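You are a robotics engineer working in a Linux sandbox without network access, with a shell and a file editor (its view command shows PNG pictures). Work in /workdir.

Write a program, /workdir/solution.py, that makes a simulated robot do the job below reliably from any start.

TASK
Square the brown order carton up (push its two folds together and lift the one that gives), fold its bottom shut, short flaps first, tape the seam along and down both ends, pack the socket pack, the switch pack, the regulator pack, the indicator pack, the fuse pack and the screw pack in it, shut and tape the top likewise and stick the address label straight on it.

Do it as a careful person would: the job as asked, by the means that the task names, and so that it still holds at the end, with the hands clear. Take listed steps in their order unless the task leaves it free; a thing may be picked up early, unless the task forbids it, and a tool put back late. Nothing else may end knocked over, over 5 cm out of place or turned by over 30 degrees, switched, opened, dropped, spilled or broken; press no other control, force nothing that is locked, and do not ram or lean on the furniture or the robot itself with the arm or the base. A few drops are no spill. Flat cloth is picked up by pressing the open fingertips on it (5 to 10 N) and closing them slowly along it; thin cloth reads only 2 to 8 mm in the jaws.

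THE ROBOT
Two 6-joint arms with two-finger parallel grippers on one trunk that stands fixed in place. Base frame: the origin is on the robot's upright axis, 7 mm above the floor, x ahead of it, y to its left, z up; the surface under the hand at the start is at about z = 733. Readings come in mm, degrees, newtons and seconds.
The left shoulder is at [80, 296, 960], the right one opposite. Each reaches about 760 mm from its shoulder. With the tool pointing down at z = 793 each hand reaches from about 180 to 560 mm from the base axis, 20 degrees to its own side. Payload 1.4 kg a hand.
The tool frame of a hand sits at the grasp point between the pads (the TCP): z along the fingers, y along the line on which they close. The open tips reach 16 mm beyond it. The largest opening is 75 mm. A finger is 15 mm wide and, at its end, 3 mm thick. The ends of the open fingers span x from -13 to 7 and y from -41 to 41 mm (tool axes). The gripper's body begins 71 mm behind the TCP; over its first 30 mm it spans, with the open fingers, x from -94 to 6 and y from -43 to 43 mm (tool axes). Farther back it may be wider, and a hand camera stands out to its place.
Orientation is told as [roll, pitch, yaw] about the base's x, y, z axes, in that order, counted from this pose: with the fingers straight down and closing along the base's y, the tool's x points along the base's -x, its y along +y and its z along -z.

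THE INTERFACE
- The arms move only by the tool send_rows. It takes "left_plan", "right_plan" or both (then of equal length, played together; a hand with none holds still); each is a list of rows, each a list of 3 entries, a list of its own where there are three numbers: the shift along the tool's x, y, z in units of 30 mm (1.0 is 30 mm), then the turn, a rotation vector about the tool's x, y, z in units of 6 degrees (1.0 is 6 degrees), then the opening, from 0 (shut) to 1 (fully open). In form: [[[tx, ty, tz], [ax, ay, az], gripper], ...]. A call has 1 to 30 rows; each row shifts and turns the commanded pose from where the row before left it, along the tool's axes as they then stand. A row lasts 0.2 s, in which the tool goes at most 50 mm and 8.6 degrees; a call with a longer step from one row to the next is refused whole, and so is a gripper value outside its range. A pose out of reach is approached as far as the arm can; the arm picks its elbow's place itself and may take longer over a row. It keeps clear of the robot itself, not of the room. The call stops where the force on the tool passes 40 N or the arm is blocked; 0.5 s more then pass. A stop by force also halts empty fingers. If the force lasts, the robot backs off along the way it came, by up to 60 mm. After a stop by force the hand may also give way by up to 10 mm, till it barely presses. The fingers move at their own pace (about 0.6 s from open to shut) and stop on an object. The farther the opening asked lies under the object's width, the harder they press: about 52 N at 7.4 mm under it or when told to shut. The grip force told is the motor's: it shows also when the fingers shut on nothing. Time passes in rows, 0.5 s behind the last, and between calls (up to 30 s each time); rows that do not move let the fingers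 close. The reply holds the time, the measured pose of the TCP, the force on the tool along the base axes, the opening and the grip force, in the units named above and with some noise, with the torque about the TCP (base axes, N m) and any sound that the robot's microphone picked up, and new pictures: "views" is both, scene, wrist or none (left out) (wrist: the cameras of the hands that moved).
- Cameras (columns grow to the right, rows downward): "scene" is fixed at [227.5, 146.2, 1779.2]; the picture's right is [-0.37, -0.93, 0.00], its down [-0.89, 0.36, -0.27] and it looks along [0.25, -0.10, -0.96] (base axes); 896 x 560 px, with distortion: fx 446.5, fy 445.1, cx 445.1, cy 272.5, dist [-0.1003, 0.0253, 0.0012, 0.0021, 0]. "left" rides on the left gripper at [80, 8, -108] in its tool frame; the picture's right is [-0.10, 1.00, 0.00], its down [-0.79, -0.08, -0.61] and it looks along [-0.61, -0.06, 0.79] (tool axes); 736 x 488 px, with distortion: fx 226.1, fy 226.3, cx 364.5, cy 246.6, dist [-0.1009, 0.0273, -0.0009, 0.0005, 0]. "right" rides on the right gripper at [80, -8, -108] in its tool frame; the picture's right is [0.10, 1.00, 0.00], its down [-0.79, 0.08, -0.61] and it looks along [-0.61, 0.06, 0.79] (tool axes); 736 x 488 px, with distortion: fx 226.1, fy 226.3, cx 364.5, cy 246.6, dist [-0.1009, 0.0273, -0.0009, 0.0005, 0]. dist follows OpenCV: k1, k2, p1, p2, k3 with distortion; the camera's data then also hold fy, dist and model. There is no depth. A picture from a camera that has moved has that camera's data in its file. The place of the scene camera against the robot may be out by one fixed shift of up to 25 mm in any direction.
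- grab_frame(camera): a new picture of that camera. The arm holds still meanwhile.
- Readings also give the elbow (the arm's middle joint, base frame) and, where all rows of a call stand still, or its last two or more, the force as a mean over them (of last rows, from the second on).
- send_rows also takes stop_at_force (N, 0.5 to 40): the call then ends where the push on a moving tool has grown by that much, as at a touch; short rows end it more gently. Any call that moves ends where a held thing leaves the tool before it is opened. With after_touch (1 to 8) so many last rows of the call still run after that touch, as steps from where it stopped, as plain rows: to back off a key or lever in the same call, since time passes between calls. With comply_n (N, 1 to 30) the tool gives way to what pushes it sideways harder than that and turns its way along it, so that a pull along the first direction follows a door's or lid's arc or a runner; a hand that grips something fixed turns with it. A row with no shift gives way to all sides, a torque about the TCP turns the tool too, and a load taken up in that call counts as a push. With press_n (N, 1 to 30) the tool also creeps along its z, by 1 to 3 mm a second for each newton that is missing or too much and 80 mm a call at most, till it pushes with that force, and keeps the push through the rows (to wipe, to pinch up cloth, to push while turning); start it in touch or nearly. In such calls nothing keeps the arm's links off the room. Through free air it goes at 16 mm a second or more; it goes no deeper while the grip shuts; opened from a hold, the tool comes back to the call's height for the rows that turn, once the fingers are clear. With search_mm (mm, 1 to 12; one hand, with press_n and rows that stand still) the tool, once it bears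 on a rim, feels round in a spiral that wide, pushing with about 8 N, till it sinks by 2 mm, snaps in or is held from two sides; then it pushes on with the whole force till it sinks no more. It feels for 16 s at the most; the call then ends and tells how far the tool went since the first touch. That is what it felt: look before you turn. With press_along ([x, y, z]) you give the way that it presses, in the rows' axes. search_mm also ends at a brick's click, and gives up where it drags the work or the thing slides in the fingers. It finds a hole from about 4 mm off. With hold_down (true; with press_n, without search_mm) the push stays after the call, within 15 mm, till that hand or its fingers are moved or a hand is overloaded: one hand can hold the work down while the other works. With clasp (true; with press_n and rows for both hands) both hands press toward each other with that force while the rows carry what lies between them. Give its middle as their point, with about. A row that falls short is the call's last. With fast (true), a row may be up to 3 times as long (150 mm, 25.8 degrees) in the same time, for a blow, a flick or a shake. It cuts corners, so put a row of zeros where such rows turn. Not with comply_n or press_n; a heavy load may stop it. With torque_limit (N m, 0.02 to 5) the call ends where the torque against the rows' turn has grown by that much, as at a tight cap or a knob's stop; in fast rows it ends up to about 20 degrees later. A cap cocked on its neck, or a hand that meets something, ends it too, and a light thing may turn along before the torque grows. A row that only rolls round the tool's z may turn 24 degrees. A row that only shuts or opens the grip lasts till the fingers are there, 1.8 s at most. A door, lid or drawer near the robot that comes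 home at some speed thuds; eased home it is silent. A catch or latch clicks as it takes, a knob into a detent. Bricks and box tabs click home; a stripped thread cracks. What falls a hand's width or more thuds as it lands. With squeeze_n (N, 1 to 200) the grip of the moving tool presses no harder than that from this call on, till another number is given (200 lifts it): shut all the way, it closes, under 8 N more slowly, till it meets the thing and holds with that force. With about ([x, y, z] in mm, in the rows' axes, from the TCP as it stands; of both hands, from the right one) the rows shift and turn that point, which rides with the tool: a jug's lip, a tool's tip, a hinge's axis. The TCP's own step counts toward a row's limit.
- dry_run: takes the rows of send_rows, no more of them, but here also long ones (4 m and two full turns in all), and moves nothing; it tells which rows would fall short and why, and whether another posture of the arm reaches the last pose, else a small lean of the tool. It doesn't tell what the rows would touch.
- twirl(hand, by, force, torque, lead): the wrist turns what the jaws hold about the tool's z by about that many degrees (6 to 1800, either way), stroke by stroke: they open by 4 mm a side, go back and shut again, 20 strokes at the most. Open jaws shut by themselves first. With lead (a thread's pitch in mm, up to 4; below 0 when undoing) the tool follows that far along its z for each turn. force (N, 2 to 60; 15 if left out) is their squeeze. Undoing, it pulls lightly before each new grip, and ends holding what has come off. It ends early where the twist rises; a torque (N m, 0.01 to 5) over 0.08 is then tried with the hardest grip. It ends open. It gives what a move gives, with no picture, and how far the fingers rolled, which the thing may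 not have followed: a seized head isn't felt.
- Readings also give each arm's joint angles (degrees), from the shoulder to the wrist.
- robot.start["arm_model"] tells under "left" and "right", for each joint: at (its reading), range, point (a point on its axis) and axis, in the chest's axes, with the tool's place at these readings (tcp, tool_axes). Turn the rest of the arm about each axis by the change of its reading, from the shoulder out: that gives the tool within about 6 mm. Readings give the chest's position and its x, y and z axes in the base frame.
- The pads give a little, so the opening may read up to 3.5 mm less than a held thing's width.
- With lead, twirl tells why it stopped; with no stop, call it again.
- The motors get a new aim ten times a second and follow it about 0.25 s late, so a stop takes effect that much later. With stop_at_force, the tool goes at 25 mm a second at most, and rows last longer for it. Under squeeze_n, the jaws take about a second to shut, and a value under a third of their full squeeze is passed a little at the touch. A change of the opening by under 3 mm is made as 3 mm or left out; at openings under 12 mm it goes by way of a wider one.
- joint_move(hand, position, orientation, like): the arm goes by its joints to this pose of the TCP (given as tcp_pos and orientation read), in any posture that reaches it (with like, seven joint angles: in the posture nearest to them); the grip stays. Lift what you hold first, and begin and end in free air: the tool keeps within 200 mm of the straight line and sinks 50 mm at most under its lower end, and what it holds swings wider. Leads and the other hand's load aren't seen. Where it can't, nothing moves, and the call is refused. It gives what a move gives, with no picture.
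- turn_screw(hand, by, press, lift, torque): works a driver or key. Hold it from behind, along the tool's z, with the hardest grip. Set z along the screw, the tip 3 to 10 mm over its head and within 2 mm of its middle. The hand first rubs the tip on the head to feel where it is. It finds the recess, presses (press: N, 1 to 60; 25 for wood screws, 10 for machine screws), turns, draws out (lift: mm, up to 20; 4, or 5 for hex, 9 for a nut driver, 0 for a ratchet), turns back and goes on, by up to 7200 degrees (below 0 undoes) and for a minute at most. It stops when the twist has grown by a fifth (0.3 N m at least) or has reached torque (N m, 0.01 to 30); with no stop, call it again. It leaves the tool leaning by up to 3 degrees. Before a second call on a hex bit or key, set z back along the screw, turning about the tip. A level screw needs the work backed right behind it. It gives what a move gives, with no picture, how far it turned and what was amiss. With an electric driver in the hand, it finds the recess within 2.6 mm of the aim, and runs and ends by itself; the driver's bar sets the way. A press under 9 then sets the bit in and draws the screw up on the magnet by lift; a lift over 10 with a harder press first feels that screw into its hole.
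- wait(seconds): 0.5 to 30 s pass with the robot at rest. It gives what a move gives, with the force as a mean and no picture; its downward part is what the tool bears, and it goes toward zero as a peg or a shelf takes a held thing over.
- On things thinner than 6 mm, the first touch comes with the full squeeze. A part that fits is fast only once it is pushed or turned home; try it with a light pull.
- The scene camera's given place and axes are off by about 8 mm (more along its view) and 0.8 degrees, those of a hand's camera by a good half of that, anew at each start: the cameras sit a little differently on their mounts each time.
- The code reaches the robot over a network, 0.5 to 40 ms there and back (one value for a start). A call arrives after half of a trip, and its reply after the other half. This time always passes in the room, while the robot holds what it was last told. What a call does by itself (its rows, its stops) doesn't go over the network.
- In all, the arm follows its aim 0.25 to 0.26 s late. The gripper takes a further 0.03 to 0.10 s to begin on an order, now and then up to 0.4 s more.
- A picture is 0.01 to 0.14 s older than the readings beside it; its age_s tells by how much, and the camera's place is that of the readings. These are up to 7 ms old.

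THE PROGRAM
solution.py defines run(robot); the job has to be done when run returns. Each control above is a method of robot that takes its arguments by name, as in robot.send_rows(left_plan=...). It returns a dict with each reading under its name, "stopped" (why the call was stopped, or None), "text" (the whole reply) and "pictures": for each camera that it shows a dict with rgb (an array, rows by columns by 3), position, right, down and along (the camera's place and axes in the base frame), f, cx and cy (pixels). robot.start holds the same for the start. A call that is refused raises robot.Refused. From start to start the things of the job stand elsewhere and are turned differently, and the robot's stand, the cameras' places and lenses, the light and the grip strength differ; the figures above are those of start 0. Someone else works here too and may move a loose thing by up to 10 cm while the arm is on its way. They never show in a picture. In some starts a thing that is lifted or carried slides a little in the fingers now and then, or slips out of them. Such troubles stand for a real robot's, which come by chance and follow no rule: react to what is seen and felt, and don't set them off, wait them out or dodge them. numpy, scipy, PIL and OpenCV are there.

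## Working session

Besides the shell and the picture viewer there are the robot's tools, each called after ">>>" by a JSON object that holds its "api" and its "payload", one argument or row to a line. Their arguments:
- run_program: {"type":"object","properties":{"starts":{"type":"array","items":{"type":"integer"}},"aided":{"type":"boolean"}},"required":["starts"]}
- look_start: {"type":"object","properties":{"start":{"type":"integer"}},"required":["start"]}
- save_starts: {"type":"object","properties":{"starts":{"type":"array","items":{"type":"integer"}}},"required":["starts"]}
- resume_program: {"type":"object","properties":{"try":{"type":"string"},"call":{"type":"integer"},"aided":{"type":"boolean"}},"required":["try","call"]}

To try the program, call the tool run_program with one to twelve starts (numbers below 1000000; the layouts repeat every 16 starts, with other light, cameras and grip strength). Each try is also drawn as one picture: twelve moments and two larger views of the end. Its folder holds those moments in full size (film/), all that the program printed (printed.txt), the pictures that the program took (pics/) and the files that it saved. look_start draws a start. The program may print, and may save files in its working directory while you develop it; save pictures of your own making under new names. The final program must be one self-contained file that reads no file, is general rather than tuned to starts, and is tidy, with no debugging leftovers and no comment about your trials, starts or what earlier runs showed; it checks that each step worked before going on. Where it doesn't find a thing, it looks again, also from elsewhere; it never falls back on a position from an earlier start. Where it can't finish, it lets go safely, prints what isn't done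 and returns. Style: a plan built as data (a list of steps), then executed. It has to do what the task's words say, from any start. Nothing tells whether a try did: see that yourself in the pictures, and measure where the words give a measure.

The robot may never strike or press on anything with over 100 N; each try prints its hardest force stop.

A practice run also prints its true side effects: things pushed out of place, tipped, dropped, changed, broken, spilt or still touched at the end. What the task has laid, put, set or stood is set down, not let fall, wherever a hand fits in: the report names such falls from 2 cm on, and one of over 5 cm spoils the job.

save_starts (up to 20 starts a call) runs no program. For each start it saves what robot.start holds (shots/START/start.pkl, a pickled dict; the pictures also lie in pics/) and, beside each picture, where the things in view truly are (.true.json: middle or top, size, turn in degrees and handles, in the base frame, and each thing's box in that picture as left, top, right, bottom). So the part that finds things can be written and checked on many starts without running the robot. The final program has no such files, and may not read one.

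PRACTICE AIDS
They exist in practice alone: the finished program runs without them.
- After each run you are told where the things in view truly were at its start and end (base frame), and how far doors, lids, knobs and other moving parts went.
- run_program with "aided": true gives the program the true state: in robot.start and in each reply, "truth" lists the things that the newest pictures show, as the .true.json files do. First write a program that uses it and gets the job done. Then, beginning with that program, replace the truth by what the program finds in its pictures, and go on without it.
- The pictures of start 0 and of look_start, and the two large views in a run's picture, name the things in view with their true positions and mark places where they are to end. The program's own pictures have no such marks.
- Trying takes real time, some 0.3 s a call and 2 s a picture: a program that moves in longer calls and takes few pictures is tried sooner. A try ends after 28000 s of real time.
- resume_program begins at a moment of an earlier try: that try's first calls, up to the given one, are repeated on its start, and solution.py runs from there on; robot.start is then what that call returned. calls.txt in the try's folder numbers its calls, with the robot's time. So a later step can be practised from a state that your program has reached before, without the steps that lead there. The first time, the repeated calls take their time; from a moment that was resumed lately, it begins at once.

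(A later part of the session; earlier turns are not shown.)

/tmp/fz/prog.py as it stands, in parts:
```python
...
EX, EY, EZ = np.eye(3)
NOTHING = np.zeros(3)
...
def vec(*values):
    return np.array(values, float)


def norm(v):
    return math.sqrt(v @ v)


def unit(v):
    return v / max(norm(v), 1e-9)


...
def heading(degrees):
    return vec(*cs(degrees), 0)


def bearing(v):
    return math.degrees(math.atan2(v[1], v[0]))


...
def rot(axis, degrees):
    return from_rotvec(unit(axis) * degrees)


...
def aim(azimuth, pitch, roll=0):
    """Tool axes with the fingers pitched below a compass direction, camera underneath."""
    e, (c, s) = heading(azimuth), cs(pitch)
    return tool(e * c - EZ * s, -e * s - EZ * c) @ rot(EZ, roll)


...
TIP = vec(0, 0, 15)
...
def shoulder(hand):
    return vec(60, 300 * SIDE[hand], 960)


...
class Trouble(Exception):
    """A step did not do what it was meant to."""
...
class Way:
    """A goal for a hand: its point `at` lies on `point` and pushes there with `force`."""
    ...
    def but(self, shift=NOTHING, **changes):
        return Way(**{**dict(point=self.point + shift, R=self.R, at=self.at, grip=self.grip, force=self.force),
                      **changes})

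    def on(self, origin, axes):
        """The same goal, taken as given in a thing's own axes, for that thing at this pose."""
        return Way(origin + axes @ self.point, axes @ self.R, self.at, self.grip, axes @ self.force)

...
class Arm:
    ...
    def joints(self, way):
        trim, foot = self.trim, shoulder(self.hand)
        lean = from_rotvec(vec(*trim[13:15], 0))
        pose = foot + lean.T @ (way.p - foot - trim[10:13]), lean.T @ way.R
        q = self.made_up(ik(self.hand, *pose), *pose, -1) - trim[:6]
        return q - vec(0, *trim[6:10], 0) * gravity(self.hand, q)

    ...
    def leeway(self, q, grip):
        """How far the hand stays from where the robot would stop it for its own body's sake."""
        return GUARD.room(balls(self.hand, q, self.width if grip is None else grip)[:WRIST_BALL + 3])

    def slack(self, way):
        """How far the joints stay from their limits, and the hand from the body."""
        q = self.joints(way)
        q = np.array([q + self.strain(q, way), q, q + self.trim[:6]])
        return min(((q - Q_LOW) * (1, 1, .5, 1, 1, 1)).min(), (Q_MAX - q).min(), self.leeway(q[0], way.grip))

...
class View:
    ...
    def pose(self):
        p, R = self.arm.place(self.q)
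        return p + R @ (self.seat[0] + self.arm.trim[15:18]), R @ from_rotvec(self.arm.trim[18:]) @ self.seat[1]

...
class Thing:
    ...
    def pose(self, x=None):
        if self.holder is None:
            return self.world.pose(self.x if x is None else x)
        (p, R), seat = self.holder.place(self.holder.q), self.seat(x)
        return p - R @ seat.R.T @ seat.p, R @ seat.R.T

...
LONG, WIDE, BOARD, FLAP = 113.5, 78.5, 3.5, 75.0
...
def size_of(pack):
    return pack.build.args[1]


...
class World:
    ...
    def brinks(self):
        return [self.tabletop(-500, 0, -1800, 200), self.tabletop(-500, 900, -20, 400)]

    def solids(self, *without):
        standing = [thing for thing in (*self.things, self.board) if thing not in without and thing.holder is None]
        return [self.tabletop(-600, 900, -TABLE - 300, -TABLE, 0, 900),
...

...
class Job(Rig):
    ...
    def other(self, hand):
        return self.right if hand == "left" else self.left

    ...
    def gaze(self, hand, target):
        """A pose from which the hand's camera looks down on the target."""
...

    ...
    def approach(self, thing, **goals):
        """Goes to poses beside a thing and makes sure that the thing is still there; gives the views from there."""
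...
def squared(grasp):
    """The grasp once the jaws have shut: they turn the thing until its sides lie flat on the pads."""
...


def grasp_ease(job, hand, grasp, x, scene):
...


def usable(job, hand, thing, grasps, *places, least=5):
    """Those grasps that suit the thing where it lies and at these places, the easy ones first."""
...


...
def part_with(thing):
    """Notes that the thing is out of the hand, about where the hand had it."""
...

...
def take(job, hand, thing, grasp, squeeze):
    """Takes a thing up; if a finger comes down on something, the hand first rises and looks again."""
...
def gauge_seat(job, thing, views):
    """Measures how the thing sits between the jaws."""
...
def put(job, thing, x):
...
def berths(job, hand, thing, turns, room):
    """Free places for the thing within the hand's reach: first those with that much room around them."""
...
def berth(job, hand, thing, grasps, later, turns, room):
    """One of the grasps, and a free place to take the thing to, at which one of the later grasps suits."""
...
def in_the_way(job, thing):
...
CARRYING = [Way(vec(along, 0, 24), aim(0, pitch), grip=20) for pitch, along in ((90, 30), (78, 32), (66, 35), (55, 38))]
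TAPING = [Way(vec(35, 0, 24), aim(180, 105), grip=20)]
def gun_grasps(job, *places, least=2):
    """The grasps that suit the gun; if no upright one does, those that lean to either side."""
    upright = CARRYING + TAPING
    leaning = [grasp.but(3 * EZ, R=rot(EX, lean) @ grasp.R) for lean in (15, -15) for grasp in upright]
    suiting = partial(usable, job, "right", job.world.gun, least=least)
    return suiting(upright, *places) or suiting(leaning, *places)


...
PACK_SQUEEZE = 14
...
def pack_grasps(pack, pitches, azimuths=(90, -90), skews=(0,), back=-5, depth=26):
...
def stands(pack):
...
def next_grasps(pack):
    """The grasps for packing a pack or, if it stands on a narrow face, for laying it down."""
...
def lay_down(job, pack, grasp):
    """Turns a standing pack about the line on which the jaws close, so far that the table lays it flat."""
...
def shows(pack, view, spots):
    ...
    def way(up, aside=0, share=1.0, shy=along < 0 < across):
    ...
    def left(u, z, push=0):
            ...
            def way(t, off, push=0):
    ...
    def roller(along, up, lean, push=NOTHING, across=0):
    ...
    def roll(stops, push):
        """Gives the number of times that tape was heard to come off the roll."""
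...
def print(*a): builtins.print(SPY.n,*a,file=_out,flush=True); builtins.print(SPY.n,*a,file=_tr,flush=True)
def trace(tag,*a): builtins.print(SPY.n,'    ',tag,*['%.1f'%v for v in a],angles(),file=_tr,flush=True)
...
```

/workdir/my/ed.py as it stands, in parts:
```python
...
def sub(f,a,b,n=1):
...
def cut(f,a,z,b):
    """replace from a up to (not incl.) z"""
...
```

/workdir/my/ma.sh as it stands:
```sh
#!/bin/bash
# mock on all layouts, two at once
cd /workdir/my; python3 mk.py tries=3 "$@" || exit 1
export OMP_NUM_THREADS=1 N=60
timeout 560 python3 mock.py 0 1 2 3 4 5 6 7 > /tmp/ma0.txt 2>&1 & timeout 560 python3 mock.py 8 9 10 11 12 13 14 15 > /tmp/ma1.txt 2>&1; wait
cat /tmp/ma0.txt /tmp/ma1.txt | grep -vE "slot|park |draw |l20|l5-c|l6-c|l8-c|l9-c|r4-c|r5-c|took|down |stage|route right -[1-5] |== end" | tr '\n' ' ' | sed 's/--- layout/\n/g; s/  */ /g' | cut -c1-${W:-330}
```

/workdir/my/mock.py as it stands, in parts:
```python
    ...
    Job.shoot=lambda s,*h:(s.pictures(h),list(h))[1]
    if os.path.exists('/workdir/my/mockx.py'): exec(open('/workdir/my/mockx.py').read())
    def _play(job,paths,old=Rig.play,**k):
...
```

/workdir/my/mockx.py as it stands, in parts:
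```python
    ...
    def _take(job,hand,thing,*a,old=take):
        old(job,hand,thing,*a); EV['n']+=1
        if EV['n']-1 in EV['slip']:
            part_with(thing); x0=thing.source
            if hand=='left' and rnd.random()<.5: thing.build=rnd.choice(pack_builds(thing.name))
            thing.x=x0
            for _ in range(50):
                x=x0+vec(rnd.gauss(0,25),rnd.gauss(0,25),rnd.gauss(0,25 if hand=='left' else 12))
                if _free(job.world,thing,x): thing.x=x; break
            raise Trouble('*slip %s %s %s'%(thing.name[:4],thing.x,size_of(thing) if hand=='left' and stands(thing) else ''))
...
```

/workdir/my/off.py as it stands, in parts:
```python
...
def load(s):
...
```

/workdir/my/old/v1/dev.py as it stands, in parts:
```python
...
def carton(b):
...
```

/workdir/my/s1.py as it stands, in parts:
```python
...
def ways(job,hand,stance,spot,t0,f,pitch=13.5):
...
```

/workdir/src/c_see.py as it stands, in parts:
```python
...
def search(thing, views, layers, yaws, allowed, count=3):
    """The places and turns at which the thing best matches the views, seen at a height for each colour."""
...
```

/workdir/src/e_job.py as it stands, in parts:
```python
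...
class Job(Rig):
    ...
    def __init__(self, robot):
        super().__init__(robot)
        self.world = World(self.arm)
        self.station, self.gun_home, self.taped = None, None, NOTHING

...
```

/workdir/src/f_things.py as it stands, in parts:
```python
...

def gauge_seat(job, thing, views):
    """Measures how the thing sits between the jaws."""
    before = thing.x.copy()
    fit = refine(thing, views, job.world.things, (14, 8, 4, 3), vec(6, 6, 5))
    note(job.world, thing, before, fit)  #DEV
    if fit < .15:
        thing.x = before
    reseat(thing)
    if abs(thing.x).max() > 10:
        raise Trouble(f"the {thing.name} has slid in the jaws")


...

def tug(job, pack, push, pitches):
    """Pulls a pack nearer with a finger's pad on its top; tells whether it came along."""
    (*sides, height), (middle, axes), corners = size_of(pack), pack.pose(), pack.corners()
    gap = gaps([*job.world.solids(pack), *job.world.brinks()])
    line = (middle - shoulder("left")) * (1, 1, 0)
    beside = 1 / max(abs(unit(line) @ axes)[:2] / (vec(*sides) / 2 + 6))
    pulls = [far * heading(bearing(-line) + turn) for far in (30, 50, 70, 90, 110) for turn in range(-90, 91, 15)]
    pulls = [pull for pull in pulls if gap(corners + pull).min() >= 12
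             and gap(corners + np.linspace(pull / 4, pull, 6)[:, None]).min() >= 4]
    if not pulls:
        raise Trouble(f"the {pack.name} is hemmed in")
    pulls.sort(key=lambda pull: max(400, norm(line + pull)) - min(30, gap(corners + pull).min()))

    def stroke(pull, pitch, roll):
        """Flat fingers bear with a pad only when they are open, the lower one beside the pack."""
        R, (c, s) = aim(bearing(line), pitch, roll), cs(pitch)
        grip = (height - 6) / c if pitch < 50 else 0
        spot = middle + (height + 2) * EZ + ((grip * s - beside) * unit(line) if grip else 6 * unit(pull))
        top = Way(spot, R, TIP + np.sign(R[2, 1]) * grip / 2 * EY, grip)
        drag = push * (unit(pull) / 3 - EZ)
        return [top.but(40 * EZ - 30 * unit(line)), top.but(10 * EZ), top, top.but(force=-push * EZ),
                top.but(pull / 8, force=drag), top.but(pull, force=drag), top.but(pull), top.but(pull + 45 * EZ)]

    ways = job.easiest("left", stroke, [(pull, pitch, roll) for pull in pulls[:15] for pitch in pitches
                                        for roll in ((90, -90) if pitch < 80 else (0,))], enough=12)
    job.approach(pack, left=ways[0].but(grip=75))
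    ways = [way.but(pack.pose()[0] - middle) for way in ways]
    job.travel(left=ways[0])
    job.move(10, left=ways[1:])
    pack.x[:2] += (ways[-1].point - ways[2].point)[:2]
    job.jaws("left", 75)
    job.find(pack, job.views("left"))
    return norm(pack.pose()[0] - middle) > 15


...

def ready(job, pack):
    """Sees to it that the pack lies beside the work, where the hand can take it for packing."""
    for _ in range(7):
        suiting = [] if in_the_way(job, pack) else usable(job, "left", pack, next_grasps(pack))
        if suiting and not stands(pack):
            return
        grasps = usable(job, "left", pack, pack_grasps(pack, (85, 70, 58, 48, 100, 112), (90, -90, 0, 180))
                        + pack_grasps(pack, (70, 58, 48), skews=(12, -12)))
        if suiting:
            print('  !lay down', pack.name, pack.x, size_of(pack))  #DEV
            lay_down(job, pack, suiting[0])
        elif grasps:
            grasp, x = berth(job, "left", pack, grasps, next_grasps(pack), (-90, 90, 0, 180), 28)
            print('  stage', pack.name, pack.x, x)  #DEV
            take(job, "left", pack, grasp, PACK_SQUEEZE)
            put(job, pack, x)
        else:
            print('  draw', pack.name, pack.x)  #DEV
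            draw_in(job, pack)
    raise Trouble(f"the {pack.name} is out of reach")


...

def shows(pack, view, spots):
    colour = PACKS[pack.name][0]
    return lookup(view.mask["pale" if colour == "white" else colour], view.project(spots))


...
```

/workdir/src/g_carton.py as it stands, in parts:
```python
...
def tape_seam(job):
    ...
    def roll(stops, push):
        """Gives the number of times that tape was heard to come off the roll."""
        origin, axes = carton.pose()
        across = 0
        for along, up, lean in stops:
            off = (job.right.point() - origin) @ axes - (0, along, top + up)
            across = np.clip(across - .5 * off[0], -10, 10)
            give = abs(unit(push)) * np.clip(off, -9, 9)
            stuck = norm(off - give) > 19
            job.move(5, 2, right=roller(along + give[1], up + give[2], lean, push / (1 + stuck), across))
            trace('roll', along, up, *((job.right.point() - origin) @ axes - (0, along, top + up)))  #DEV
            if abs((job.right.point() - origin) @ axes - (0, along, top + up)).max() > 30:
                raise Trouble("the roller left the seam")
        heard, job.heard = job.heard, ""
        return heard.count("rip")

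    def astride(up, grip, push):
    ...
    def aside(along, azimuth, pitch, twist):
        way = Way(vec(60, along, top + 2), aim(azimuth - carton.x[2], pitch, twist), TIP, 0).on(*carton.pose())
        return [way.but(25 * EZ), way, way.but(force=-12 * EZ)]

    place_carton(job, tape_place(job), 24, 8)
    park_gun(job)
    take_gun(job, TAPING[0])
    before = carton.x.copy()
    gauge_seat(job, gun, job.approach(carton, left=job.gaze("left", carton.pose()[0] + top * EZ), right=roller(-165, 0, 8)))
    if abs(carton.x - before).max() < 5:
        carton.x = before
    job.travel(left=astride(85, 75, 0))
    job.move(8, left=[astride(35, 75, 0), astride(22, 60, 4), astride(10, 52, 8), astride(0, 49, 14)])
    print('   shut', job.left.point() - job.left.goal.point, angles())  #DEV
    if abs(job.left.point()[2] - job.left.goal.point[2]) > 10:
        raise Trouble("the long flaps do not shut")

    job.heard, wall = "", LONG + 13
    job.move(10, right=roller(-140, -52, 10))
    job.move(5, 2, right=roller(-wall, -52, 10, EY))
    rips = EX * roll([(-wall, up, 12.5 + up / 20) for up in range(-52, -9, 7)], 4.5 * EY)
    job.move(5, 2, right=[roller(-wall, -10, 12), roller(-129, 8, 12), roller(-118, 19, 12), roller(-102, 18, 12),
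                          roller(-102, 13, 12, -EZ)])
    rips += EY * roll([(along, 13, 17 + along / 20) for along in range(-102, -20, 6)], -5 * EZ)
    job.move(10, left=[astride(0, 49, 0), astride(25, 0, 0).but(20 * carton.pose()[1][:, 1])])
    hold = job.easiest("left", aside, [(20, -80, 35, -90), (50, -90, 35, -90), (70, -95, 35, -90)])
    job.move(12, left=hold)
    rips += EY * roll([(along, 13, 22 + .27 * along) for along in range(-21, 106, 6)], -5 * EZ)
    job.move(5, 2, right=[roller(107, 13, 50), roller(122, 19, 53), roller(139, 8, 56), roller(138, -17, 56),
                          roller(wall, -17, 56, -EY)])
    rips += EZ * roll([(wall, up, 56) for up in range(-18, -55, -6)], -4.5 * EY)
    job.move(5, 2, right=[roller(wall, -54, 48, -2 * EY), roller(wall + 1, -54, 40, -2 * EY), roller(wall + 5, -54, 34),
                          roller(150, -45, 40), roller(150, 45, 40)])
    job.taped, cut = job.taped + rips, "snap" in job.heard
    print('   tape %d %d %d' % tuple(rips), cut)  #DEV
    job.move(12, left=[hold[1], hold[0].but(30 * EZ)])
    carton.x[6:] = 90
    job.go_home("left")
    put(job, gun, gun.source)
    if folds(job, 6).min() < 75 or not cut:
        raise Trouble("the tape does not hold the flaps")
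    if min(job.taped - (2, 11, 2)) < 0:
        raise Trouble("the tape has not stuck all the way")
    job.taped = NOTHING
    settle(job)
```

```bash
cd /workdir; cat > my/tp.py <<'E'
import glob,re,sys,collections
import numpy as np
gaps=[];seats={'gun':[],'pack':[]}
for f in sorted(glob.glob('runs/*/trace.txt')):
    r=int(f.split('/')[1][:3])
    if r<80: continue
    idx=[];n=0;pend=False;prev=''
    for l in open(f):
        if 'heard' in l and 'rip' in l: pend=True
        if '  shut ' in l: idx=[];n=0;pend=False
        if re.search(r'^\d+ +roll ',l):
            if pend: idx.append(n)
            pend=False;n+=1
        m=re.search(r'   tape (\d+) (\d+) (\d+) (\w+)',l)
        if m: gaps.append((int(np.diff([-1]+idx+[n]).max()),n,m.groups(),f.split('/')[1]))
        m=re.search(r'see (\w+) \[(.*?)\] d \[.*?\] ([\d.]+) held err \[(.*?)\]',l)
        if m: seats['gun' if m[1]=='tape' else 'pack'].append((float(m[3]),[int(v) for v in m[2].split()],m[4],m[1],f.split('/')[1]))
print(collections.Counter(g[0] for g in gaps),collections.Counter(g[1] for g in gaps))
for g in gaps:
    if g[0]>5: print(g)
print(collections.Counter(g[2] for g in gaps))
for k,v in seats.items():
    print(k,len(v),np.percentile([a[0] for a in v],(0,1,5,25,50,100)),np.percentile([abs(a[1][2]) for a in v],(50,90,99,100)))
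    for a in sorted(v)[:8]: print('  ',a)
    for a in sorted(v,key=lambda a:-abs(a[1][2]))[:6]: print('  T',a)
E
python3 my/tp.py; sed -n 105,135p src/c_see.py
```

```text
Counter({4: 134, 5: 37, 48: 1, 22: 1, 51: 1}) Counter({50: 157, 51: 17})
(48, 51, ('1', '0', '0', 'True'), '080_start30')
(22, 50, ('1', '5', '1', 'True'), '096_start128')
(51, 50, ('0', '0', '0', 'False'), '096_start128')
Counter({('3', '12', '3', 'True'): 152, ('3', '11', '3', 'True'): 14, ('1', '0', '0', 'True'): 1, ('3', '12', '2', 'True'): 1, ('4', '11', '3', 'True'): 1, ('2', '13', '3', 'True'): 1, ('1', '5', '1', 'True'): 1, ('0', '0', '0', 'False'): 1, ('2', '12', '3', 'True'): 1, ('4', '11', '2', 'True'): 1})
gun 185 [0.17   0.2808 0.362  0.42   0.45   0.56  ] [ 1.    2.    9.64 13.  ]
   (0.17, [-2, -15, 13], '1 0 6', 'tape', '080_start30')
   (0.18, [-2, -3, 9], '-0 -1 25', 'tape', '096_start128')
   (0.3, [-2, -6, 3], '5 -2 -0', 'tape', '085_start49')
   (0.33, [-4, -3, 0], '3 -2 -2', 'tape', '093_start112')
   (0.34, [-3, 1, -2], '2 -1 1', 'tape', '096_start128')
   (0.34, [-2, 2, -2], '3 2 2', 'tape', '082_start41')
   (0.34, [-1, -1, -2], '1 -2 -3', 'tape', '096_start128')
   (0.34, [1, -5, -2], '2 -1 -1', 'tape', '085_start49')
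  T (0.41, [0, -18, 13], '1 1 0', 'tape', '080_start21')
  T (0.17, [-2, -15, 13], '1 0 6', 'tape', '080_start30')
  T (0.18, [-2, -3, 9], '-0 -1 25', 'tape', '096_start128')
  T (0.4, [0, -5, -5], '1 -3 -1', 'tape', '096_start135')
  T (0.5, [-5, -6, 4], '0 -0 -2', 'tape', '096_start134')
  T (0.39, [0, -2, -3], '2 -1 0', 'tape', '080_start24')
pack 539 [0.   0.   0.   0.   0.26 0.54] [ 0.  2.  3. 47.]
   (0.0, [0, 0, 0], '-0 -1 -3', 'socket', '085_start58')
   (0.0, [0, 0, 0], '-0 -1 -4', 'socket', '083_start29')
   (0.0, [0, 0, 0], '-0 -1 -5', 'socket', '093_start124')
   (0.0, [0, 0, 0], '-0 -2 -1', 'socket', '083_start34')
   (0.0, [0, 0, 0], '-0 0 2', 'socket', '086_start65')
   (0.0, [0, 0, 0], '-0 1 -2', 'screw', '080_start33')
   (0.0, [0, 0, 0], '-0 1 -2', 'socket', '086_start62')
   (0.0, [0, 0, 0], '-0 1 -4', 'screw', '087_start67')
  T (0.13, [844, 126, -47], '2 -761 264', 'screw', '080_start32')
  T (0.18, [-7, 7, 5], '2 -9 94', 'screw', '080_start32')
  T (0.28, [2, -2, 4], '1 -1 -2', 'socket', '080_start26')
  T (0.33, [-9, -3, -4], '1 -1 2', 'indicator', '085_start50')
  T (0.4, [-1, 0, 4], '2 2 -2', 'regulator', '086_start72')
  T (0.38, [7, -3, 3], '-2 -2 -3', 'switch', '080_start24')
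    def __init__(self, name, world, build, x=NOTHING, weight=(0, NOTHING), bulk=()):
        self.name, self.world, self.build, self.x = name, world, build, np.array(x, float)
        self.weight, self.bulk = weight, np.array(bulk, float)
        self.holder = self.grasp = self.source = None

    def seat(self, x=None):
        """The tool's pose in the thing's own axes."""
        x = self.x if x is None else x
        return Way(self.grasp.p + self.grasp.R @ (x[0], 0, x[1]), self.grasp.R @ rot(EY, x[2]))

    def pose(self, x=None):
        if self.holder is None:
            return self.world.pose(self.x if x is None else x)
        (p, R), seat = self.holder.place(self.holder.q), self.seat(x)
        return p - R @ seat.R.T @ seat.p, R @ seat.R.T

    def parts(self, x=None):
        x = self.x if x is None else x
        origin, axes = self.pose(x)
        return [(colour, origin + solid @ axes.T) for colour, solid in self.build(*x[3:])]

    def corners(self, x=None):
        return np.vstack([solid.reshape(-1, 3) for _, solid in self.parts(x)])


def outline(solid, eye):
    """The pairs of corners that bound a prism as seen from the eye, each pair in the same sense."""
    normals, offsets = faces(solid)
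    front, n = normals @ eye > offsets, solid.shape[1]
    rays = solid.reshape(-1, 3) - eye
    return [(a, b) if cross(rays[a], rays[b]) @ rays.mean(0) < 0 else (b, a) for i in range(n)
```

```bash
cd /workdir; cat my/ed.py; for k in 3b:8 4a:2 7b:8 3b:9 4a:7 4b:10 6b:11 6b:14 8a:7; do f=${k%:*}; L=${k#*:}; echo "=== $k"; awk -v L=$L '/^--- layout/{p=($3==L)} p' /tmp/fz/$f.txt | grep -v "^15 *!near r\|^18 *!near l20" | cut -c1-150 | head -16; done
```

```text
import glob
def sub(f,a,b,n=1):
    f=glob.glob(f'/workdir/src/{f}*')[0] if len(f)==1 else f
    s=open(f).read(); assert a in s,(f,a); open(f,'w').write(s.replace(a,b) if n==0 else s.replace(a,b,n))
def cut(f,a,z,b):
    """replace from a up to (not incl.) z"""
    f=glob.glob(f'/workdir/src/{f}*')[0]; s=open(f).read(); i=s.index(a); j=s.index(z,i+1) if z else len(s); open(f,'w').write(s[:i]+b+s[j:])
=== 3b:8
--- layout 8
1   park [580 -300 288]
4   draw indicator pack [715 205 38]
11   !near l5-carton -2
15   !near l20-carton -1
16 pack the switch pack: *moved swit [356 425 83]
17   !near l20-carton -7
23   !route right -4 (0, 3, 11, 1) [16, 16] [182 -203 1140]
25 tape the top seam: *slip tape [598 -270 -67]
25   park [580 -300 288]
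25 tape the top seam: *slip tape [638 -271 -65]
25   park [580 -300 288]
28   !ease right -101
28   !route right 4 (0, 10, 12, 1) [16, 4] [262 -437 870]
28   !near r-guard 1
28   !ease right -101
=== 4a:2
--- layout 2
1   park [580 -300 288]
4 bring the packs within reach: *moved sock [483 421 13]
15   !near l20-carton -1
17   !near l20-carton -7
23   !route right -3 (0, 3, 12, 1) [16, 16] [203 -195 1140]
25 tape the top seam: *slip tape [572 -294 -80]
25 tape the top seam: *slip tape [560 -288 -78]
27   !near r7-label feeder 1
28   !ease right -102
28   !near r-guard -1
28   !ease right -102
end == end t1276 real 25
=== 7b:8
--- layout 8
1   park [580 -300 288]
2 move the packs aside: *moved scre [459 367 3]
4   draw indicator pack [715 204 38]
15   !near l20-carton -1
17   !near l20-carton -7
19 pack the fuse pack: *slip fuse [465 604 -90]
19 pack the fuse pack: *slip fuse [551 529 -48]
23   !route right -4 (0, 3, 12, 1) [16, 16] [184 -203 1138]
28   !ease right -101
28   !near r-guard 0
28   !ease right -101
end == end t1322 real 28
=== 3b:9
--- layout 9
1   park [580 -300 288]
1 move the tape gun aside: *slip tape [229 -373 3]
1 move the tape gun aside: there is no free place for the tape gun
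1 move the tape gun aside: there is no free place for the tape gun
1 move the tape gun aside: there is no free place for the tape gun
1 FAILED
end == end t106 real 10
=== 4a:7
--- layout 7
1   park [440 -381 228]
9   !route right -3 (0, 3, 11, 1) [16, 16] [184 -200 1125]
15   !near l20-carton -1
17 pack the regulator pack: *moved regu [348 642 -3]
17   !near l20-carton -7
23   !route right 0 (0, 13, 1) [10, 16] [184 -200 1125]
23   !route right -3 (0, 3, 12, 1) [16, 16] [184 -200 1125]
27 put the tape gun back: *slip tape [457 -340 -138]
27 put the tape gun back: there is no free place for the tape gun
27 put the tape gun back: there is no free place for the tape gun
27 put the tape gun back: there is no free place for the tape gun
27 FAILED
end == end t1222 real 28
=== 4b:10
--- layout 10
1   park [428 -378 228]
1 move the tape gun aside: *slip tape [525 -380 15]
1   park [423 -397 237]
4   draw screw pack [705 337 57]
4 bring the packs within reach: *moved scre [623 328 57]
9   !route right -5 (0, 3, 10, 1) [16, 16] [182 -203 1127]
15 pack the socket pack: *slip sock [506 570 -105] (44, 50, 62)
15   !lay down socket pack [579 273 177] (44, 50, 62)
15   !near l20-carton -1
17   !near l20-carton -7
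23   !route left -3 (0, 3, 4, 1) [16, 16] [189 190 1127]
23   !route right -6 (0, 3, 12, 1) [16, 16] [182 -203 1127]
27 put the tape gun back: the tape gun is not back in its place
27 put the tape gun back: the tape gun is not back in its place
27 put the tape gun back: the tape gun is not back in its place
=== 6b:11
--- layout 11
1   park [400 -282 291]
4   draw regulator pack [668 586 18]
4 bring the packs within reach: *moved regu [724 596 18]
4   draw screw pack [713 486 -86]
4   draw regulator pack [724 596 18]
6   !limit left [5 65 51 91 13 -82] [488 124 884]
6   !limit left [5 65 53 89 13 -82] [488 124 880]
9   !route left -1 (0, 2, 10, 1) [16, 16] [214 180 1140]
9   !route right -2 (0, 3, 11, 1) [16, 16] [207 -193 1140]
11 tape the bottom seam: *slip tape [421 -260 -59]
13   !near r17-tape gun -10
14   !near r17-tape gun -13
15   !near l20-carton -1 l17-carton 1
17   !near l20-carton -7
19 pack the fuse pack: *slip fuse [449 440 6]
=== 6b:14
--- layout 14
1   park [381 -368 252]
2 move the packs aside: *moved swit [517 442 65]
4   draw socket pack [534 482 -69]
4 bring the packs within reach: the socket pack is hemmed in
4   draw socket pack [534 482 -69]
4 bring the packs within reach: the socket pack is hemmed in
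4   draw socket pack [534 482 -69]
4 bring the packs within reach: the socket pack is hemmed in
4   draw socket pack [534 482 -69]
4 bring the packs within reach: the socket pack is hemmed in
4 FAILED
end == end t180 real 3
=== 8a:7
--- layout 7
1   park [440 -381 228]
4 bring the packs within reach: *slip indi [204 297 61]
4   draw indicator pack [204 297 61]
4   !ease left -159
4   !route left 4 (0, 1) [16, -51] [174 292 804]
4   !near l-guard -53 l7-body -51
4   !route left 4 (0, 1) [-51, -51] [174 292 804]
4   !near l9-body -20
4   !near l10-body -28 l14-body -23 l12-body -11
4   !limit left [34 -23 177 11 98 -50] [204 291 764]
4   !near l9-body -27
4   draw indicator pack [203 267 61]
4   !ease left -158
4   !route left 4 (0, 3, 1) [-27, -47] [175 280 804]
4   !near l4-body -47 l5-body -9
```

```bash
cd /workdir; grep -h "lies elsewhere\|nowhere" runs/0[6-9]*/out.txt runs/0[6-9]*/printed.txt 2>/dev/null | sed 's/.*: the //' | sort | uniq -c; python3 - <<'E'
import pickle,numpy as np
np.set_printoptions(precision=0,suppress=True,linewidth=200)
for L in range(16):
    lev,X,tr,b,c=pickle.load(open(f'/tmp/cal{L}.pkl','rb'))
    print(L,'corner',c.round().astype(int),'gun',X[1].round().astype(int),'feed',X[2].round().astype(int),' '.join('%d,%d'%tuple(x[:2]) for x in X[3:]))
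E
for f in runs/0[6-9]*/out.txt; do grep -B3 "lies elsewhere" $f | grep "see " | tail -1 | sed "s|^|$(echo $f | cut -d/ -f2) |" | cut -c1-100; done
```

```text
     14 carton is nowhere to be seen
      2 carton lies elsewhere now
      8 fuse pack lies elsewhere now
      3 indicator pack lies elsewhere now
      3 label feeder is nowhere to be seen
      6 regulator pack lies elsewhere now
      1 screw pack is nowhere to be seen
      6 screw pack lies elsewhere now
      9 socket pack lies elsewhere now
      1 switch pack lies elsewhere now
      2 tape gun is nowhere to be seen
      3 tape gun lies elsewhere now
0 corner [251 676  -2] gun [ 354 -295  -18] feed [ 389 -499   -4] 678,285 328,281 331,191 402,380 536,168 495,306
1 corner [285 646   0] gun [ 387 -369    2] feed [ 603 -514   -8] 328,186 488,298 667,72 604,269 692,338 683,-22
2 corner [298 771  -6] gun [ 291 -236   -6] feed [ 437 -387   -7] 484,477 322,331 583,479 658,336 449,342 610,162
3 corner [221 666  -2] gun [ 404 -353   -1] feed [ 385 -476   -5] 317,280 271,142 407,268 451,407 265,380 552,177
4 corner [182 800   5] gun [ 420 -171    4] feed [ 536 -353  -10] 411,599 406,461 403,362 581,443 284,394 611,563
5 corner [198 818   8] gun [ 506 -164   16] feed [ 515 -331  -15] 468,561 333,406 621,464 444,370 604,360 636,285
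6 corner [204 678   2] gun [ 321 -295    4] feed [ 441 -444    2] 492,357 382,433 393,271 488,244 595,265 271,408
7 corner [ 86 798   6] gun [ 400 -144    7] feed [ 586 -309  -22] 152,512 401,406 305,585 220,331 527,193 496,483
8 corner [297 720  -6] gun [ 319 -262  -13] feed [ 365 -440   -2] 448,482 314,365 624,370 714,205 601,239 528,320
9 corner [220 636  -2] gun [ 289 -361   -2] feed [ 445 -501   -2] 299,209 307,402 593,86 481,286 414,177 601,168
10 corner [359 715  -4] gun [ 494 -305    3] feed [ 521 -464  -35] 600,271 408,289 703,263 494,354 694,121 700,336
11 corner [248 812   7] gun [ 526 -160   20] feed [ 721 -304  -20] 503,566 378,608 669,585 363,398 396,498 713,486
12 corner [246 685   2] gun [ 397 -266   -4] feed [ 626 -437    3] 351,232 345,469 480,265 504,403 630,127 592,278
13 corner [238 776   3] gun [ 463 -205    3] feed [ 535 -344    9] 431,347 360,439 438,535 461,443 705,101 553,456
14 corner [370 762  -5] gun [ 477 -228    1] feed [ 507 -387  -16] 410,281 486,371 625,292 427,571 597,385 743,439
15 corner [162 802   4] gun [ 442 -146   17] feed [ 463 -323   -5] 365,437 257,462 407,574 472,473 523,334 575,458
061_start0 56    see regulator [338 192 -92] d [-2 -8 -268] 0.39 err [-1 -2 -0] 
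061_start13 53    see tape [571 -468 -130] d [-8 -21 -3] 0.41 err [-11 -25 -1] 
062_start10 103    see screw [707 346 62] d [-1 2 2] 0.21 err [-2 3 3] 
062_start5 45    see tape [519 -154 17] d [-2 3 0] 0.24 err [0 4 1] 
065_start5 45    see indicator [521 322 31] d [67 -42 2] 0.60 err [-0 -1 1] 
074_start9 298    see socket [527 370 13] d [-25 -62 -2] 0.47 err [-0 -2 -1] 
075_start9 298    see socket [528 370 12] d [-25 -62 -3] 0.47 err [0 -2 -1] 
077_start9 298    see socket [528 373 13] d [-25 -60 -2] 0.53 err [-0 1 -1] 
078_start19 74    see screw [483 226 -34] d [-71 47 -0] 0.67 err [0 1 0] 
080_start24 44    see screw [558 389 2] d [27 68 -0] 0.61 err [-2 -2 -0] 
080_start27 56    see socket [554 527 86] d [52 -42 -1] 0.63 err [1 -1 1] 
080_start30 44    see socket [505 293 84] d [90 10 2] 0.71 err [-1 -1 0] 
080_start31 316    see socket [369 440 -17] d [-0 8 77] 0.48 err [0 2 -1] 
080_start32 46    see switch [277 312 19] d [-53 30 1] 0.66 err [1 -1 -1] 
082_start35 44    see socket [328 202 -37] d [9 -79 -2] 0.68 err [2 1 -0] 
082_start40 44    see screw [517 390 4] d [-14 70 2] 0.65 err [-1 -3 1] 
082_start42 400    see carton [396 57 7 93 0 0 0 0] d [-12 -18 8] 0.72 err [0 -5 -1] lw87
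082_start47 44    see fuse [605 272 17] d [79 -63 -1] 0.63 err [-1 -1 -1] 
083_start34 44    see fuse [544 369 -81] d [92 26 2] 0.66 err [1 2 0] 
083_start46 411    see carton [434 87 1 93 0 0 0 -0] d [20 12 2] 0.72 err [1 -2 -0] lw88
084_start13 66    see fuse [645 139 -74] d [-65 36 -1] 0.61 err [2 0 0] 
085_start57 75    see regulator [583 13 57] d [-16 -58 -0] 0.66 err [2 -1 0] 
085_start59 67    see regulator [657 537 17] d [-12 -50 -1] 0.80 err [1 0 1] 
086_start71 72    see indicator [203 397 44] d [-21 67 -2] 0.49 err [0 -1 1] 
086_start72 83    see fuse [673 279 110] d [68 39 178] 0.68 err [1 1 -1] 
089_start75 67    see regulator [709 621 19] d [39 34 3] 0.71 err [3 -1 3] 
090_start72 83    see fuse [673 278 108] d [68 38 176] 0.66 err [1 1 -1] 
093_start119 267    see socket [158 606 -76] d [2 94 -4] 0.53 err [2 0 -0] 
093_start120 44    see screw [548 399 2] d [16 78 0] 0.65 err [-1 -2 0] 
093_start127 310    see indicator [419 554 -34] d [-58 78 2] 0.64 err [-0 -1 -1] 
```

```bash
cd /workdir; cat > /tmp/x1.py <<'E'
def before(job,i):
    if i==28:
        feeder=job.world.feeder
        for pitch in (20,28,36,44,52):
            W=[Way(vec(along - 57, 0, 75.5 + up), aim(0, pitch, 90), TIP, grip).on(*feeder.pose())
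                for along, up, grip in ((-45, 45, 75), (-25, 0, 10 + pitch), (15, 2, 10 + pitch), (15, 6, 0), (13, 15, 0),
                                        (9, 25, 0), (0, 35, 0), (-15, 50, 0), (-25, 70, 0), (-25, 150, 0))]
            a=job.right
            print('P',pitch,[round(a.slack(w)) for w in W],[round(a.leeway(a.joints(w),w.grip)) for w in W],a.joints(W[1]))
E
cd my; cat ../src/*.py dev.py /tmp/x1.py >/tmp/fz/prog.py; export OMP_NUM_THREADS=1; (PROG=/tmp/fz/prog.py FUZZ=3 N=200 timeout 300 python3 mock.py 8 | grep "^28") & (PROG=/tmp/fz/prog.py FUZZ=4 N=200 timeout 300 python3 mock.py 2| grep "^28"); wait; cd ..; grep -A12 "== 28" runs/09[36]_start*/out.txt | grep '!' | cut -c1-120
```

```text
28 P 20 [-7, -12, 0, 4, 8, 8, 8, 8, 10, 21] [-7, -12, 0, 4, 8, 10, 9, 9, 17, 31] [-72 28 168 -54 30 44]
28 P 28 [1, 0, 10, 10, 10, 12, 12, 11, 15, 28] [1, 0, 10, 10, 10, 17, 19, 11, 23, 49] [-69 15 166 -33 37 40]
28 P 36 [-1, 3, 15, 15, 16, 16, 17, 18, 20, 34] [-1, 3, 15, 15, 20, 30, 23, 24, 27, 57] [-65 7 162 -17 46 39]
28 P 44 [-1, 9, 20, 21, 21, 22, 22, 23, 25, 40] [-1, 9, 27, 29, 38, 42, 34, 37, 32, 67] [-61 2 158 -4 54 39]
28 P 52 [8, 16, 26, 26, 27, 28, 28, 29, 31, 39] [8, 16, 42, 42, 51, 50, 41, 49, 42, 79] [-56 -0 153 6 62 40]
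28   !ease right -101
28   !route right 4 (0, 10, 12, 1) [16, 4] [262 -437 870]
28   !near r-guard 1
28   !ease right -101
28   !near r-guard -11 r18-body 1 r17-body 2
28 P 20 [-49, -39, -18, -16, -12, -10, -17, -30, -37, 5] [-49, -39, -11, -7, -6, -10, -17, -30, -37, 5] [-45 53 180 -121 56 72]
28 P 28 [-37, -25, 3, 3, 3, 3, -2, -15, -23, 17] [-37, -25, 10, 10, 9, 5, -2, -15, -23, 37] [-42 23 179 -82 61 69]
28 P 36 [-22, -6, 8, 8, 8, 9, 8, 4, -5, 25] [-22, -6, 29, 29, 28, 24, 16, 4, -5, 64] [-39 2 174 -50 66 66]
28 P 44 [-1, 7, 14, 15, 15, 16, 15, 15, 17, 33] [-1, 16, 52, 52, 50, 47, 39, 25, 17, 80] [-36 -6 168 -28 71 66]
28 P 52 [18, 14, 22, 22, 23, 23, 23, 23, 25, 41] [23, 40, 77, 77, 76, 72, 64, 50, 41, 99] [-33 -8 161 -12 76 65]
28   !ease right -102
28   !near r-guard -1
28   !ease right -102
```

```bash
cd /workdir; cat > /tmp/e1.py <<'E'
import sys; sys.path.insert(0,'/workdir/my')
from ed import *
# tape check
sub('g','''        """Gives the number of times that tape was heard to come off the roll."""
''','''        """Rolls from stop to stop, and notes at each whether tape was heard to come off the roll."""
''')
sub('g','''                raise Trouble("the roller left the seam")
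        heard, job.heard = job.heard, ""
        return heard.count("rip")
''','''                raise Trouble("the roller left the seam")
            rips.append("rip" in job.heard)
            job.heard = ""
''')
sub('g','''    job.heard, wall = "", LONG + 13
''','''    job.heard, rips, wall = "", [], LONG + 13
''')
sub('g','rips = EX * roll(','roll(')
sub('g','rips += EY * roll(','roll(',0)
sub('g','rips += EZ * roll(','roll(')
sub('g','''    job.taped, cut = job.taped + rips, "snap" in job.heard
    print('   tape %d %d %d' % tuple(rips), cut)  #DEV
''','''    silence, cut = np.diff(np.flatnonzero([True, *rips, True])).max(), "snap" in job.heard
    print('   tape', sum(rips), silence, cut)  #DEV
''')
sub('g','''    if min(job.taped - (2, 11, 2)) < 0:
        raise Trouble("the tape has not stuck all the way")
    job.taped = NOTHING
''','''    if silence > 7:
        raise Trouble("the tape has not stuck all the way")
''')
sub('e','self.station, self.gun_home, self.taped = None, None, NOTHING','self.station = self.gun_home = None')
sub('g','''    gauge_seat(job, gun, job.approach(carton, left=job.gaze("left", carton.pose()[0] + top * EZ), right=roller(-165, 0, 8)))
''','''    views = job.approach(carton, left=job.gaze("left", carton.pose()[0] + top * EZ), right=roller(-165, 0, 8))
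    gauge_seat(job, gun, views, .22)
''')
sub('f','def gauge_seat(job, thing, views):','def gauge_seat(job, thing, views, least=0):')
sub('f','    if abs(thing.x).max() > 10:\n','    if fit < least or (abs(thing.x) > (10, 10, 7.5)).any():\n')
sub('h','((-45, 45, 75), (-25, 0','((-36, 58, 75), (-25, 0')
# hemmed in
sub('f','''def tug(job, pack, push, pitches):
    """Pulls a pack nearer with a finger's pad on its top; tells whether it came along."""
    (*sides, height), (middle, axes), corners = size_of(pack), pack.pose(), pack.corners()
    gap = gaps([*job.world.solids(pack), *job.world.brinks()])
    line = (middle - shoulder("left")) * (1, 1, 0)
    beside = 1 / max(abs(unit(line) @ axes)[:2] / (vec(*sides) / 2 + 6))
    pulls = [far * heading(bearing(-line) + turn) for far in (30, 50, 70, 90, 110) for turn in range(-90, 91, 15)]
    pulls = [pull for pull in pulls if gap(corners + pull).min() >= 12
             and gap(corners + np.linspace(pull / 4, pull, 6)[:, None]).min() >= 4]
    if not pulls:
        raise Trouble(f"the {pack.name} is hemmed in")
    pulls.sort(key=lambda pull: max(400, norm(line + pull)) - min(30, gap(corners + pull).min()))
''','''def from_shoulder(pack):
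    return (pack.pose()[0] - shoulder("left")) * (1, 1, 0)


def free_pulls(job, pack):
    """The shifts by which a pack can slide without meeting anything; first those that bring it nearest."""
    gap, corners, line = gaps([*job.world.solids(pack), *job.world.brinks()]), pack.corners(), from_shoulder(pack)
    pulls = [far * heading(bearing(-line) + turn) for far in (30, 50, 70, 90, 110) for turn in range(-90, 91, 15)]
    pulls = [pull for pull in pulls if gap(corners + pull).min() >= 12
             and gap(corners + np.linspace(pull / 4, pull, 6)[:, None]).min() >= 4]
    return sorted(pulls, key=lambda pull: max(400, norm(line + pull)) - min(30, gap(corners + pull).min()))


def tug(job, pack, push, pitches):
    """Pulls a pack nearer with a finger's pad on its top; tells whether it came along."""
    (*sides, height), (middle, axes), line = size_of(pack), pack.pose(), from_shoulder(pack)
    beside = 1 / max(abs(unit(line) @ axes)[:2] / (vec(*sides) / 2 + 6))
    pulls = free_pulls(job, pack)
    if not pulls:
        raise Trouble(f"the {pack.name} is hemmed in")
''')
sub('f','''    job.approach(pack, left=ways[0].but(grip=75))
''','''    job.approach(pack, left=ways[0].but(grip=75))
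''')
cut('f','def ready(job, pack):','def shows(','''def shift(job, pack):
    """Takes a pack to a free place beside the work; tells whether the hand could get at it."""
    grasps = usable(job, "left", pack, pack_grasps(pack, (85, 70, 58, 48, 100, 112), (90, -90, 0, 180))
                    + pack_grasps(pack, (70, 58, 48), skews=(12, -12)))
    if grasps:
        grasp, x = berth(job, "left", pack, grasps, next_grasps(pack), (-90, 90, 0, 180), 28)
        print('  stage', pack.name, pack.x, x)  #DEV
        take(job, "left", pack, grasp, PACK_SQUEEZE)
        put(job, pack, x)
    return bool(grasps)


def make_room(job, pack):
    """Takes away one of the packs that hem this one in."""
    gap = gaps([pack.corners()])
    near = {other: gap(other.corners()).min() for other in job.world.things[3:] if other is not pack}
    if not any(shift(job, other) for other in sorted(near, key=near.get) if near[other] < 70):
        raise Trouble(f"the {pack.name} is hemmed in")


def ready(job, pack):
    """Sees to it that the pack lies beside the work, where the hand can take it for packing."""
    for _ in range(7):
        suiting = [] if in_the_way(job, pack) else usable(job, "left", pack, next_grasps(pack))
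        if suiting and not stands(pack):
            return
        if suiting:
            print('  !lay down', pack.name, pack.x, size_of(pack))  #DEV
            lay_down(job, pack, suiting[0])
        elif not shift(job, pack):
            print('  draw', pack.name, pack.x)  #DEV
            (draw_in if free_pulls(job, pack) else make_room)(job, pack)
    raise Trouble(f"the {pack.name} is out of reach")


def gather_packs(job, only_in_the_way):
    for pack in sorted(job.world.things[3:], key=lambda pack: norm(from_shoulder(pack))):
        if in_the_way(job, pack) or not only_in_the_way:
            ready(job, pack)


''')
E
python3 /tmp/e1.py && echo ok; grep -n "def gaps" -A14 src/*.py | cut -d- -f3- ; grep -h '!ease' runs/09[0-6]*/out.txt runs/08[5-9]*/out.txt | awk '{print $3,$4}' | sort | uniq -c | sort -k3 -n | head -30
```

```text
ok
src/c_see.py:247:def gaps(shapes):
    """A function that tells how far points lie from the nearest of these shapes, seen from above."""
    chart = np.ones(GRID.shape[:2], np.uint8)
    for shape in shapes:
        paint(chart, shape, 0)
    chart = CELL * cv2.distanceTransform(chart, cv2.DIST_L2, 5)

    def gap(points):
        cells = np.clip(np.rint((points - GRID[0, 0])[..., :2] / CELL).astype(int), 0, np.array(chart.shape) - 1)
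        return chart[cells[..., 0], cells[..., 1]]

    return gap


def overhead(views, colour, z):
      2 left -16
      4 left -10
      2 left -7
      4 left -3
      6 left -2
      1 -10 [(array([512,
      1 -101 [(array([470,
      1 -107 [(array([487,
      1 -117 [(array([480,
      1 -118 [(array([527,
      1 -136 [(array([514,
      1 -138 [(array([513,
      1 -17 [(array([517,
      1 -18 [(array([466,
      1 -3 [(array([495,
      1 -43 [(array([524,
      1 0 [(array([471,
      1 1 [(array([482,
      1 1 [(array([519,
      1 2 [(array([464,
      1 2 [(array([469,
      1 2 [(array([496,
      1 3 [(array([460,
      1 3 [(array([525,
      1 4 [(array([538,
      1 5 [(array([311,
      1 5 [(array([336,
      1 6 [(array([537,
      1 7 [(array([448,
      2 5 [(array([475,
```

```bash
cd /workdir; for f in runs/09[0-6]*/out.txt runs/08[5-9]*/out.txt; do awk -v f=$(echo $f | cut -d/ -f2) '$2=="=="{s=$3} /!ease/ && ($3<0 || $4<0) && /!ease (left |right )?-/{print f, s, $0}' $f; done | sed 's/array//g' | cut -c1-120
```

```text
092_start103 9 142   !ease -17 [(([517, 109, 898]), 40), (([314, 15, 898]), 28)]
092_start103 9 159   !ease -10 [(([512, 111, 898]), 40), (([313, 10, 898]), 28)]
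094_start126 4 143   !ease left -2
094_start126 4 145   !ease left -2
094_start126 4 149   !ease left -2
094_start126 4 151   !ease left -2
094_start126 4 155   !ease left -2
094_start126 4 157   !ease left -2
085_start55 23 400   !ease -3 [(([495, 96, 826]), 40), (([287, 15, 826]), 28)]
085_start55 26 505   !ease -18 [(([466, 115, 826]), 40), (([298, -32, 826]), 28)]
085_start60 12 251   !ease -118 [(([527, 63, 907]), 13), (([349, -72, 907]), 13)]
085_start60 26 504   !ease -101 [(([470, 119, 835]), 40), (([303, -29, 835]), 28)]
086_start71 12 256   !ease -43 [(([524, 76, 898]), 13), (([345, -55, 898]), 13)]
086_start75 4 80   !ease left -3
086_start75 4 82   !ease left -3
086_start75 26 554   !ease -138 [(([513, 108, 842]), 40), (([351, -45, 842]), 28)]
087_start65 26 612   !ease -117 [(([480, 118, 835]), 40), (([312, -29, 835]), 28)]
087_start67 26 514   !ease -107 [(([487, 106, 832]), 40), (([318, -40, 832]), 28)]
087_start75 4 103   !ease left -3
087_start75 4 105   !ease left -3
087_start75 26 567   !ease -136 [(([514, 106, 841]), 40), (([348, -43, 841]), 28)]
089_start75 4 79   !ease left -10
089_start75 4 81   !ease left -10
089_start75 4 85   !ease left -10
089_start75 4 87   !ease left -10
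089_start75 4 91   !ease left -16
089_start75 4 93   !ease left -16
089_start75 4 111   !ease left -7
089_start75 4 113   !ease left -7
```

```bash
cd /workdir; cat > /tmp/e2.py <<'E'
import sys; sys.path.insert(0,'/workdir/my')
from ed import *
sub('f','''    job.approach(pack, left=ways[0].but(grip=75))
''','''    if min(map(job.left.slack, ways)) < -10:
        raise Trouble(f"the {pack.name} is out of reach")
    job.approach(pack, left=ways[0].but(grip=75))
''')
sub('/workdir/my/mockx.py','part_with(thing); x0=thing.source','part_with(thing); x0=thing.source\n            if hand=="right" and job.gun_home is None: job.gun_home=x0')
E
python3 /tmp/e2.py; cat > /tmp/x1.py <<'E'
def _berth(job,hand,thing,grasps,later,turns,room,old=berth):
    if hand=='right':
        scene=job.scene(thing); B=berths(job,hand,thing,turns,room); L=[x for x in B if any(grasp_ease(job,hand,g,x,scene)>=11 for g in later)]
        print('P',thing.x,job.gun_home,'grasps',[(g.R[:,2]*10,g.R[:,0]*10) for g in grasps],len(B),len(L),[round(max([-999]+[grasp_ease(job,hand,squared(g),x,scene) for x in L])) for g in grasps],[round(grasp_ease(job,hand,g,thing.x,scene)) for g in CARRYING+TAPING],job.gun_home is not None and [round(grasp_ease(job,hand,g,job.gun_home,scene)) for g in CARRYING+TAPING])
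    return old(job,hand,thing,grasps,later,turns,room)
berth=_berth
E
cd my; cat ../src/*.py dev.py /tmp/x1.py >/tmp/fz/prog.py; export OMP_NUM_THREADS=1; (PROG=/tmp/fz/prog.py FUZZ=4 N=200 timeout 300 python3 mock.py 7 10 | grep "^27\|^1 \|^---") & (PROG=/tmp/fz/prog.py FUZZ=3 N=200 timeout 300 python3 mock.py 9| grep "^1 "|head -5;  PROG=/tmp/fz/prog.py FUZZ=6 N=200 timeout 300 python3 mock.py 14| head -12); wait
```

```text
1 P [285 -363 -2] None grasps [(array([0, 0, -10]), array([-10, 0, -0])), (array([2, 0, -10]), array([-10, 0, -2])), (array([4, 0, -9]), array([-9, 0, -4]))] 2810 1480 [28,
1   park [580 -300 288]
1 move the tape gun aside: *slip tape [229 -373 3]
1 P [229 -373 3] [285 -363 -2] grasps [] 2810 1480 [] [-102, -142, -170, -187, -157] [17, 17, 18, -106, -193]
1 move the tape gun aside: there is no free place for the tape gun
--- layout 14
1 P [480 -229 1] None grasps [(array([2, 0, -10]), array([-10, 0, -2])), (array([4, 0, -9]), array([-9, 0, -4])), (array([6, 0, -8]), array([-8, 0, -6])), (array([0, 0, -10
1   park [381 -368 252]
2 move the packs aside: *moved swit [517 442 65]
4   draw socket pack [534 482 -69]
4 bring the packs within reach: *slip swit [473 419 81]
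4   draw screw pack [739 440 51]
9   !route right -2 (0, 3, 12, 1) [16, 16] [182 -203 1135]
11 tape the bottom seam: *slip tape [359 -347 -104]
15   !near r4-carton -15
15   !near l20-carton -1
17   !near l20-carton -7
--- layout 7
1 P [400 -147 5] None grasps [(array([0, 0, -10]), array([-10, 0, -0])), (array([2, 0, -10]), array([-10, 0, -2])), (array([4, 0, -9]), array([-9, 0, -4])), (array([6, 0, -
1   park [440 -381 228]
27 put the tape gun back: *slip tape [457 -340 -138]
27 P [457 -340 -138] [400 -147 5] grasps [] 336 216 [] [-113, -124, -135, -148, -9] [17, 17, 18, 19, -187]
27 put the tape gun back: there is no free place for the tape gun
27 P [457 -340 -138] [400 -147 5] grasps [] 336 216 [] [-113, -124, -135, -148, -9] [17, 17, 18, 19, -187]
27 put the tape gun back: there is no free place for the tape gun
27 P [457 -340 -138] [400 -147 5] grasps [] 336 216 [] [-113, -124, -135, -148, -9] [17, 17, 18, 19, -187]
27 put the tape gun back: there is no free place for the tape gun
27 FAILED
--- layout 10
1 P [492 -303 5] None grasps [(array([0, 0, -10]), array([-10, 0, -0])), (array([2, 0, -10]), array([-10, 0, -2])), (array([4, 0, -9]), array([-9, 0, -4])), (array([6, 0, -
1   park [428 -378 228]
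1 move the tape gun aside: *slip tape [525 -380 15]
1 P [525 -380 15] [492 -303 5] grasps [(array([2, -3, -9]), array([-10, -1, -2]))] 1106 484 [28] [-132, -3, -9, -14, -172] [13, 17, 18, 19, -214]
1   park [423 -397 237]
```

```bash
cd /workdir; cat > /tmp/e3.py <<'E'
import sys; sys.path.insert(0,'/workdir/my')
from ed import *
sub('f','''    """The grasps that suit the gun; if no upright one does, those that lean to either side."""
    upright = CARRYING + TAPING
    leaning = [grasp.but(3 * EZ, R=rot(EX, lean) @ grasp.R) for lean in (15, -15) for grasp in upright]
    suiting = partial(usable, job, "right", job.world.gun, least=least)
    return suiting(upright, *places) or suiting(leaning, *places)
''','''    """The grasps that suit the gun; if none of the usual ones does, those that lean another way."""
    usual = CARRYING + TAPING
    leaning = [Way(vec(30, 0, 24), aim(180, pitch), grip=20) for pitch in (90, 78, 118)]
    leaning += [grasp.but(3 * EZ, R=rot(EX, lean) @ grasp.R) for lean in (15, -15) for grasp in usual]
    suiting = partial(usable, job, "right", job.world.gun, least=least)
    return suiting(usual, *places) or suiting(leaning, *places)
''')
E
python3 /tmp/e3.py; cd my; cat ../src/*.py dev.py >/tmp/fz/prog.py; export OMP_NUM_THREADS=1; PROG=/tmp/fz/prog.py FUZZ=4 N=200 timeout 300 python3 mock.py 7 | tail -5; cd ..; python3 my/mk.py; bash my/ma.sh 2>&1 | grep -v "15 *!near\|17 *!near l20\|18 *!near l20\|!route\|  park\|  draw" | cut -c1-110 | tr '\n' ';' | cut -c1-2500
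```

```text
18   !near l20-carton -8
23   !route right 0 (0, 13, 1) [10, 16] [184 -200 1125]
23   !route right -3 (0, 3, 12, 1) [16, 16] [184 -200 1125]
27 put the tape gun back: *slip tape [457 -340 -138]
end == end t1296 real 29
; 0 ; 1 ; 2 ; 3 ; 4 ; 6 ; 9 ; 12 ; 14 ; 15 6 !limit left [-0 56 70 89 15 -98] [454 158 879] 13 !near r18-label feeder 1 13 !near r17-label feeder 2 1;
```

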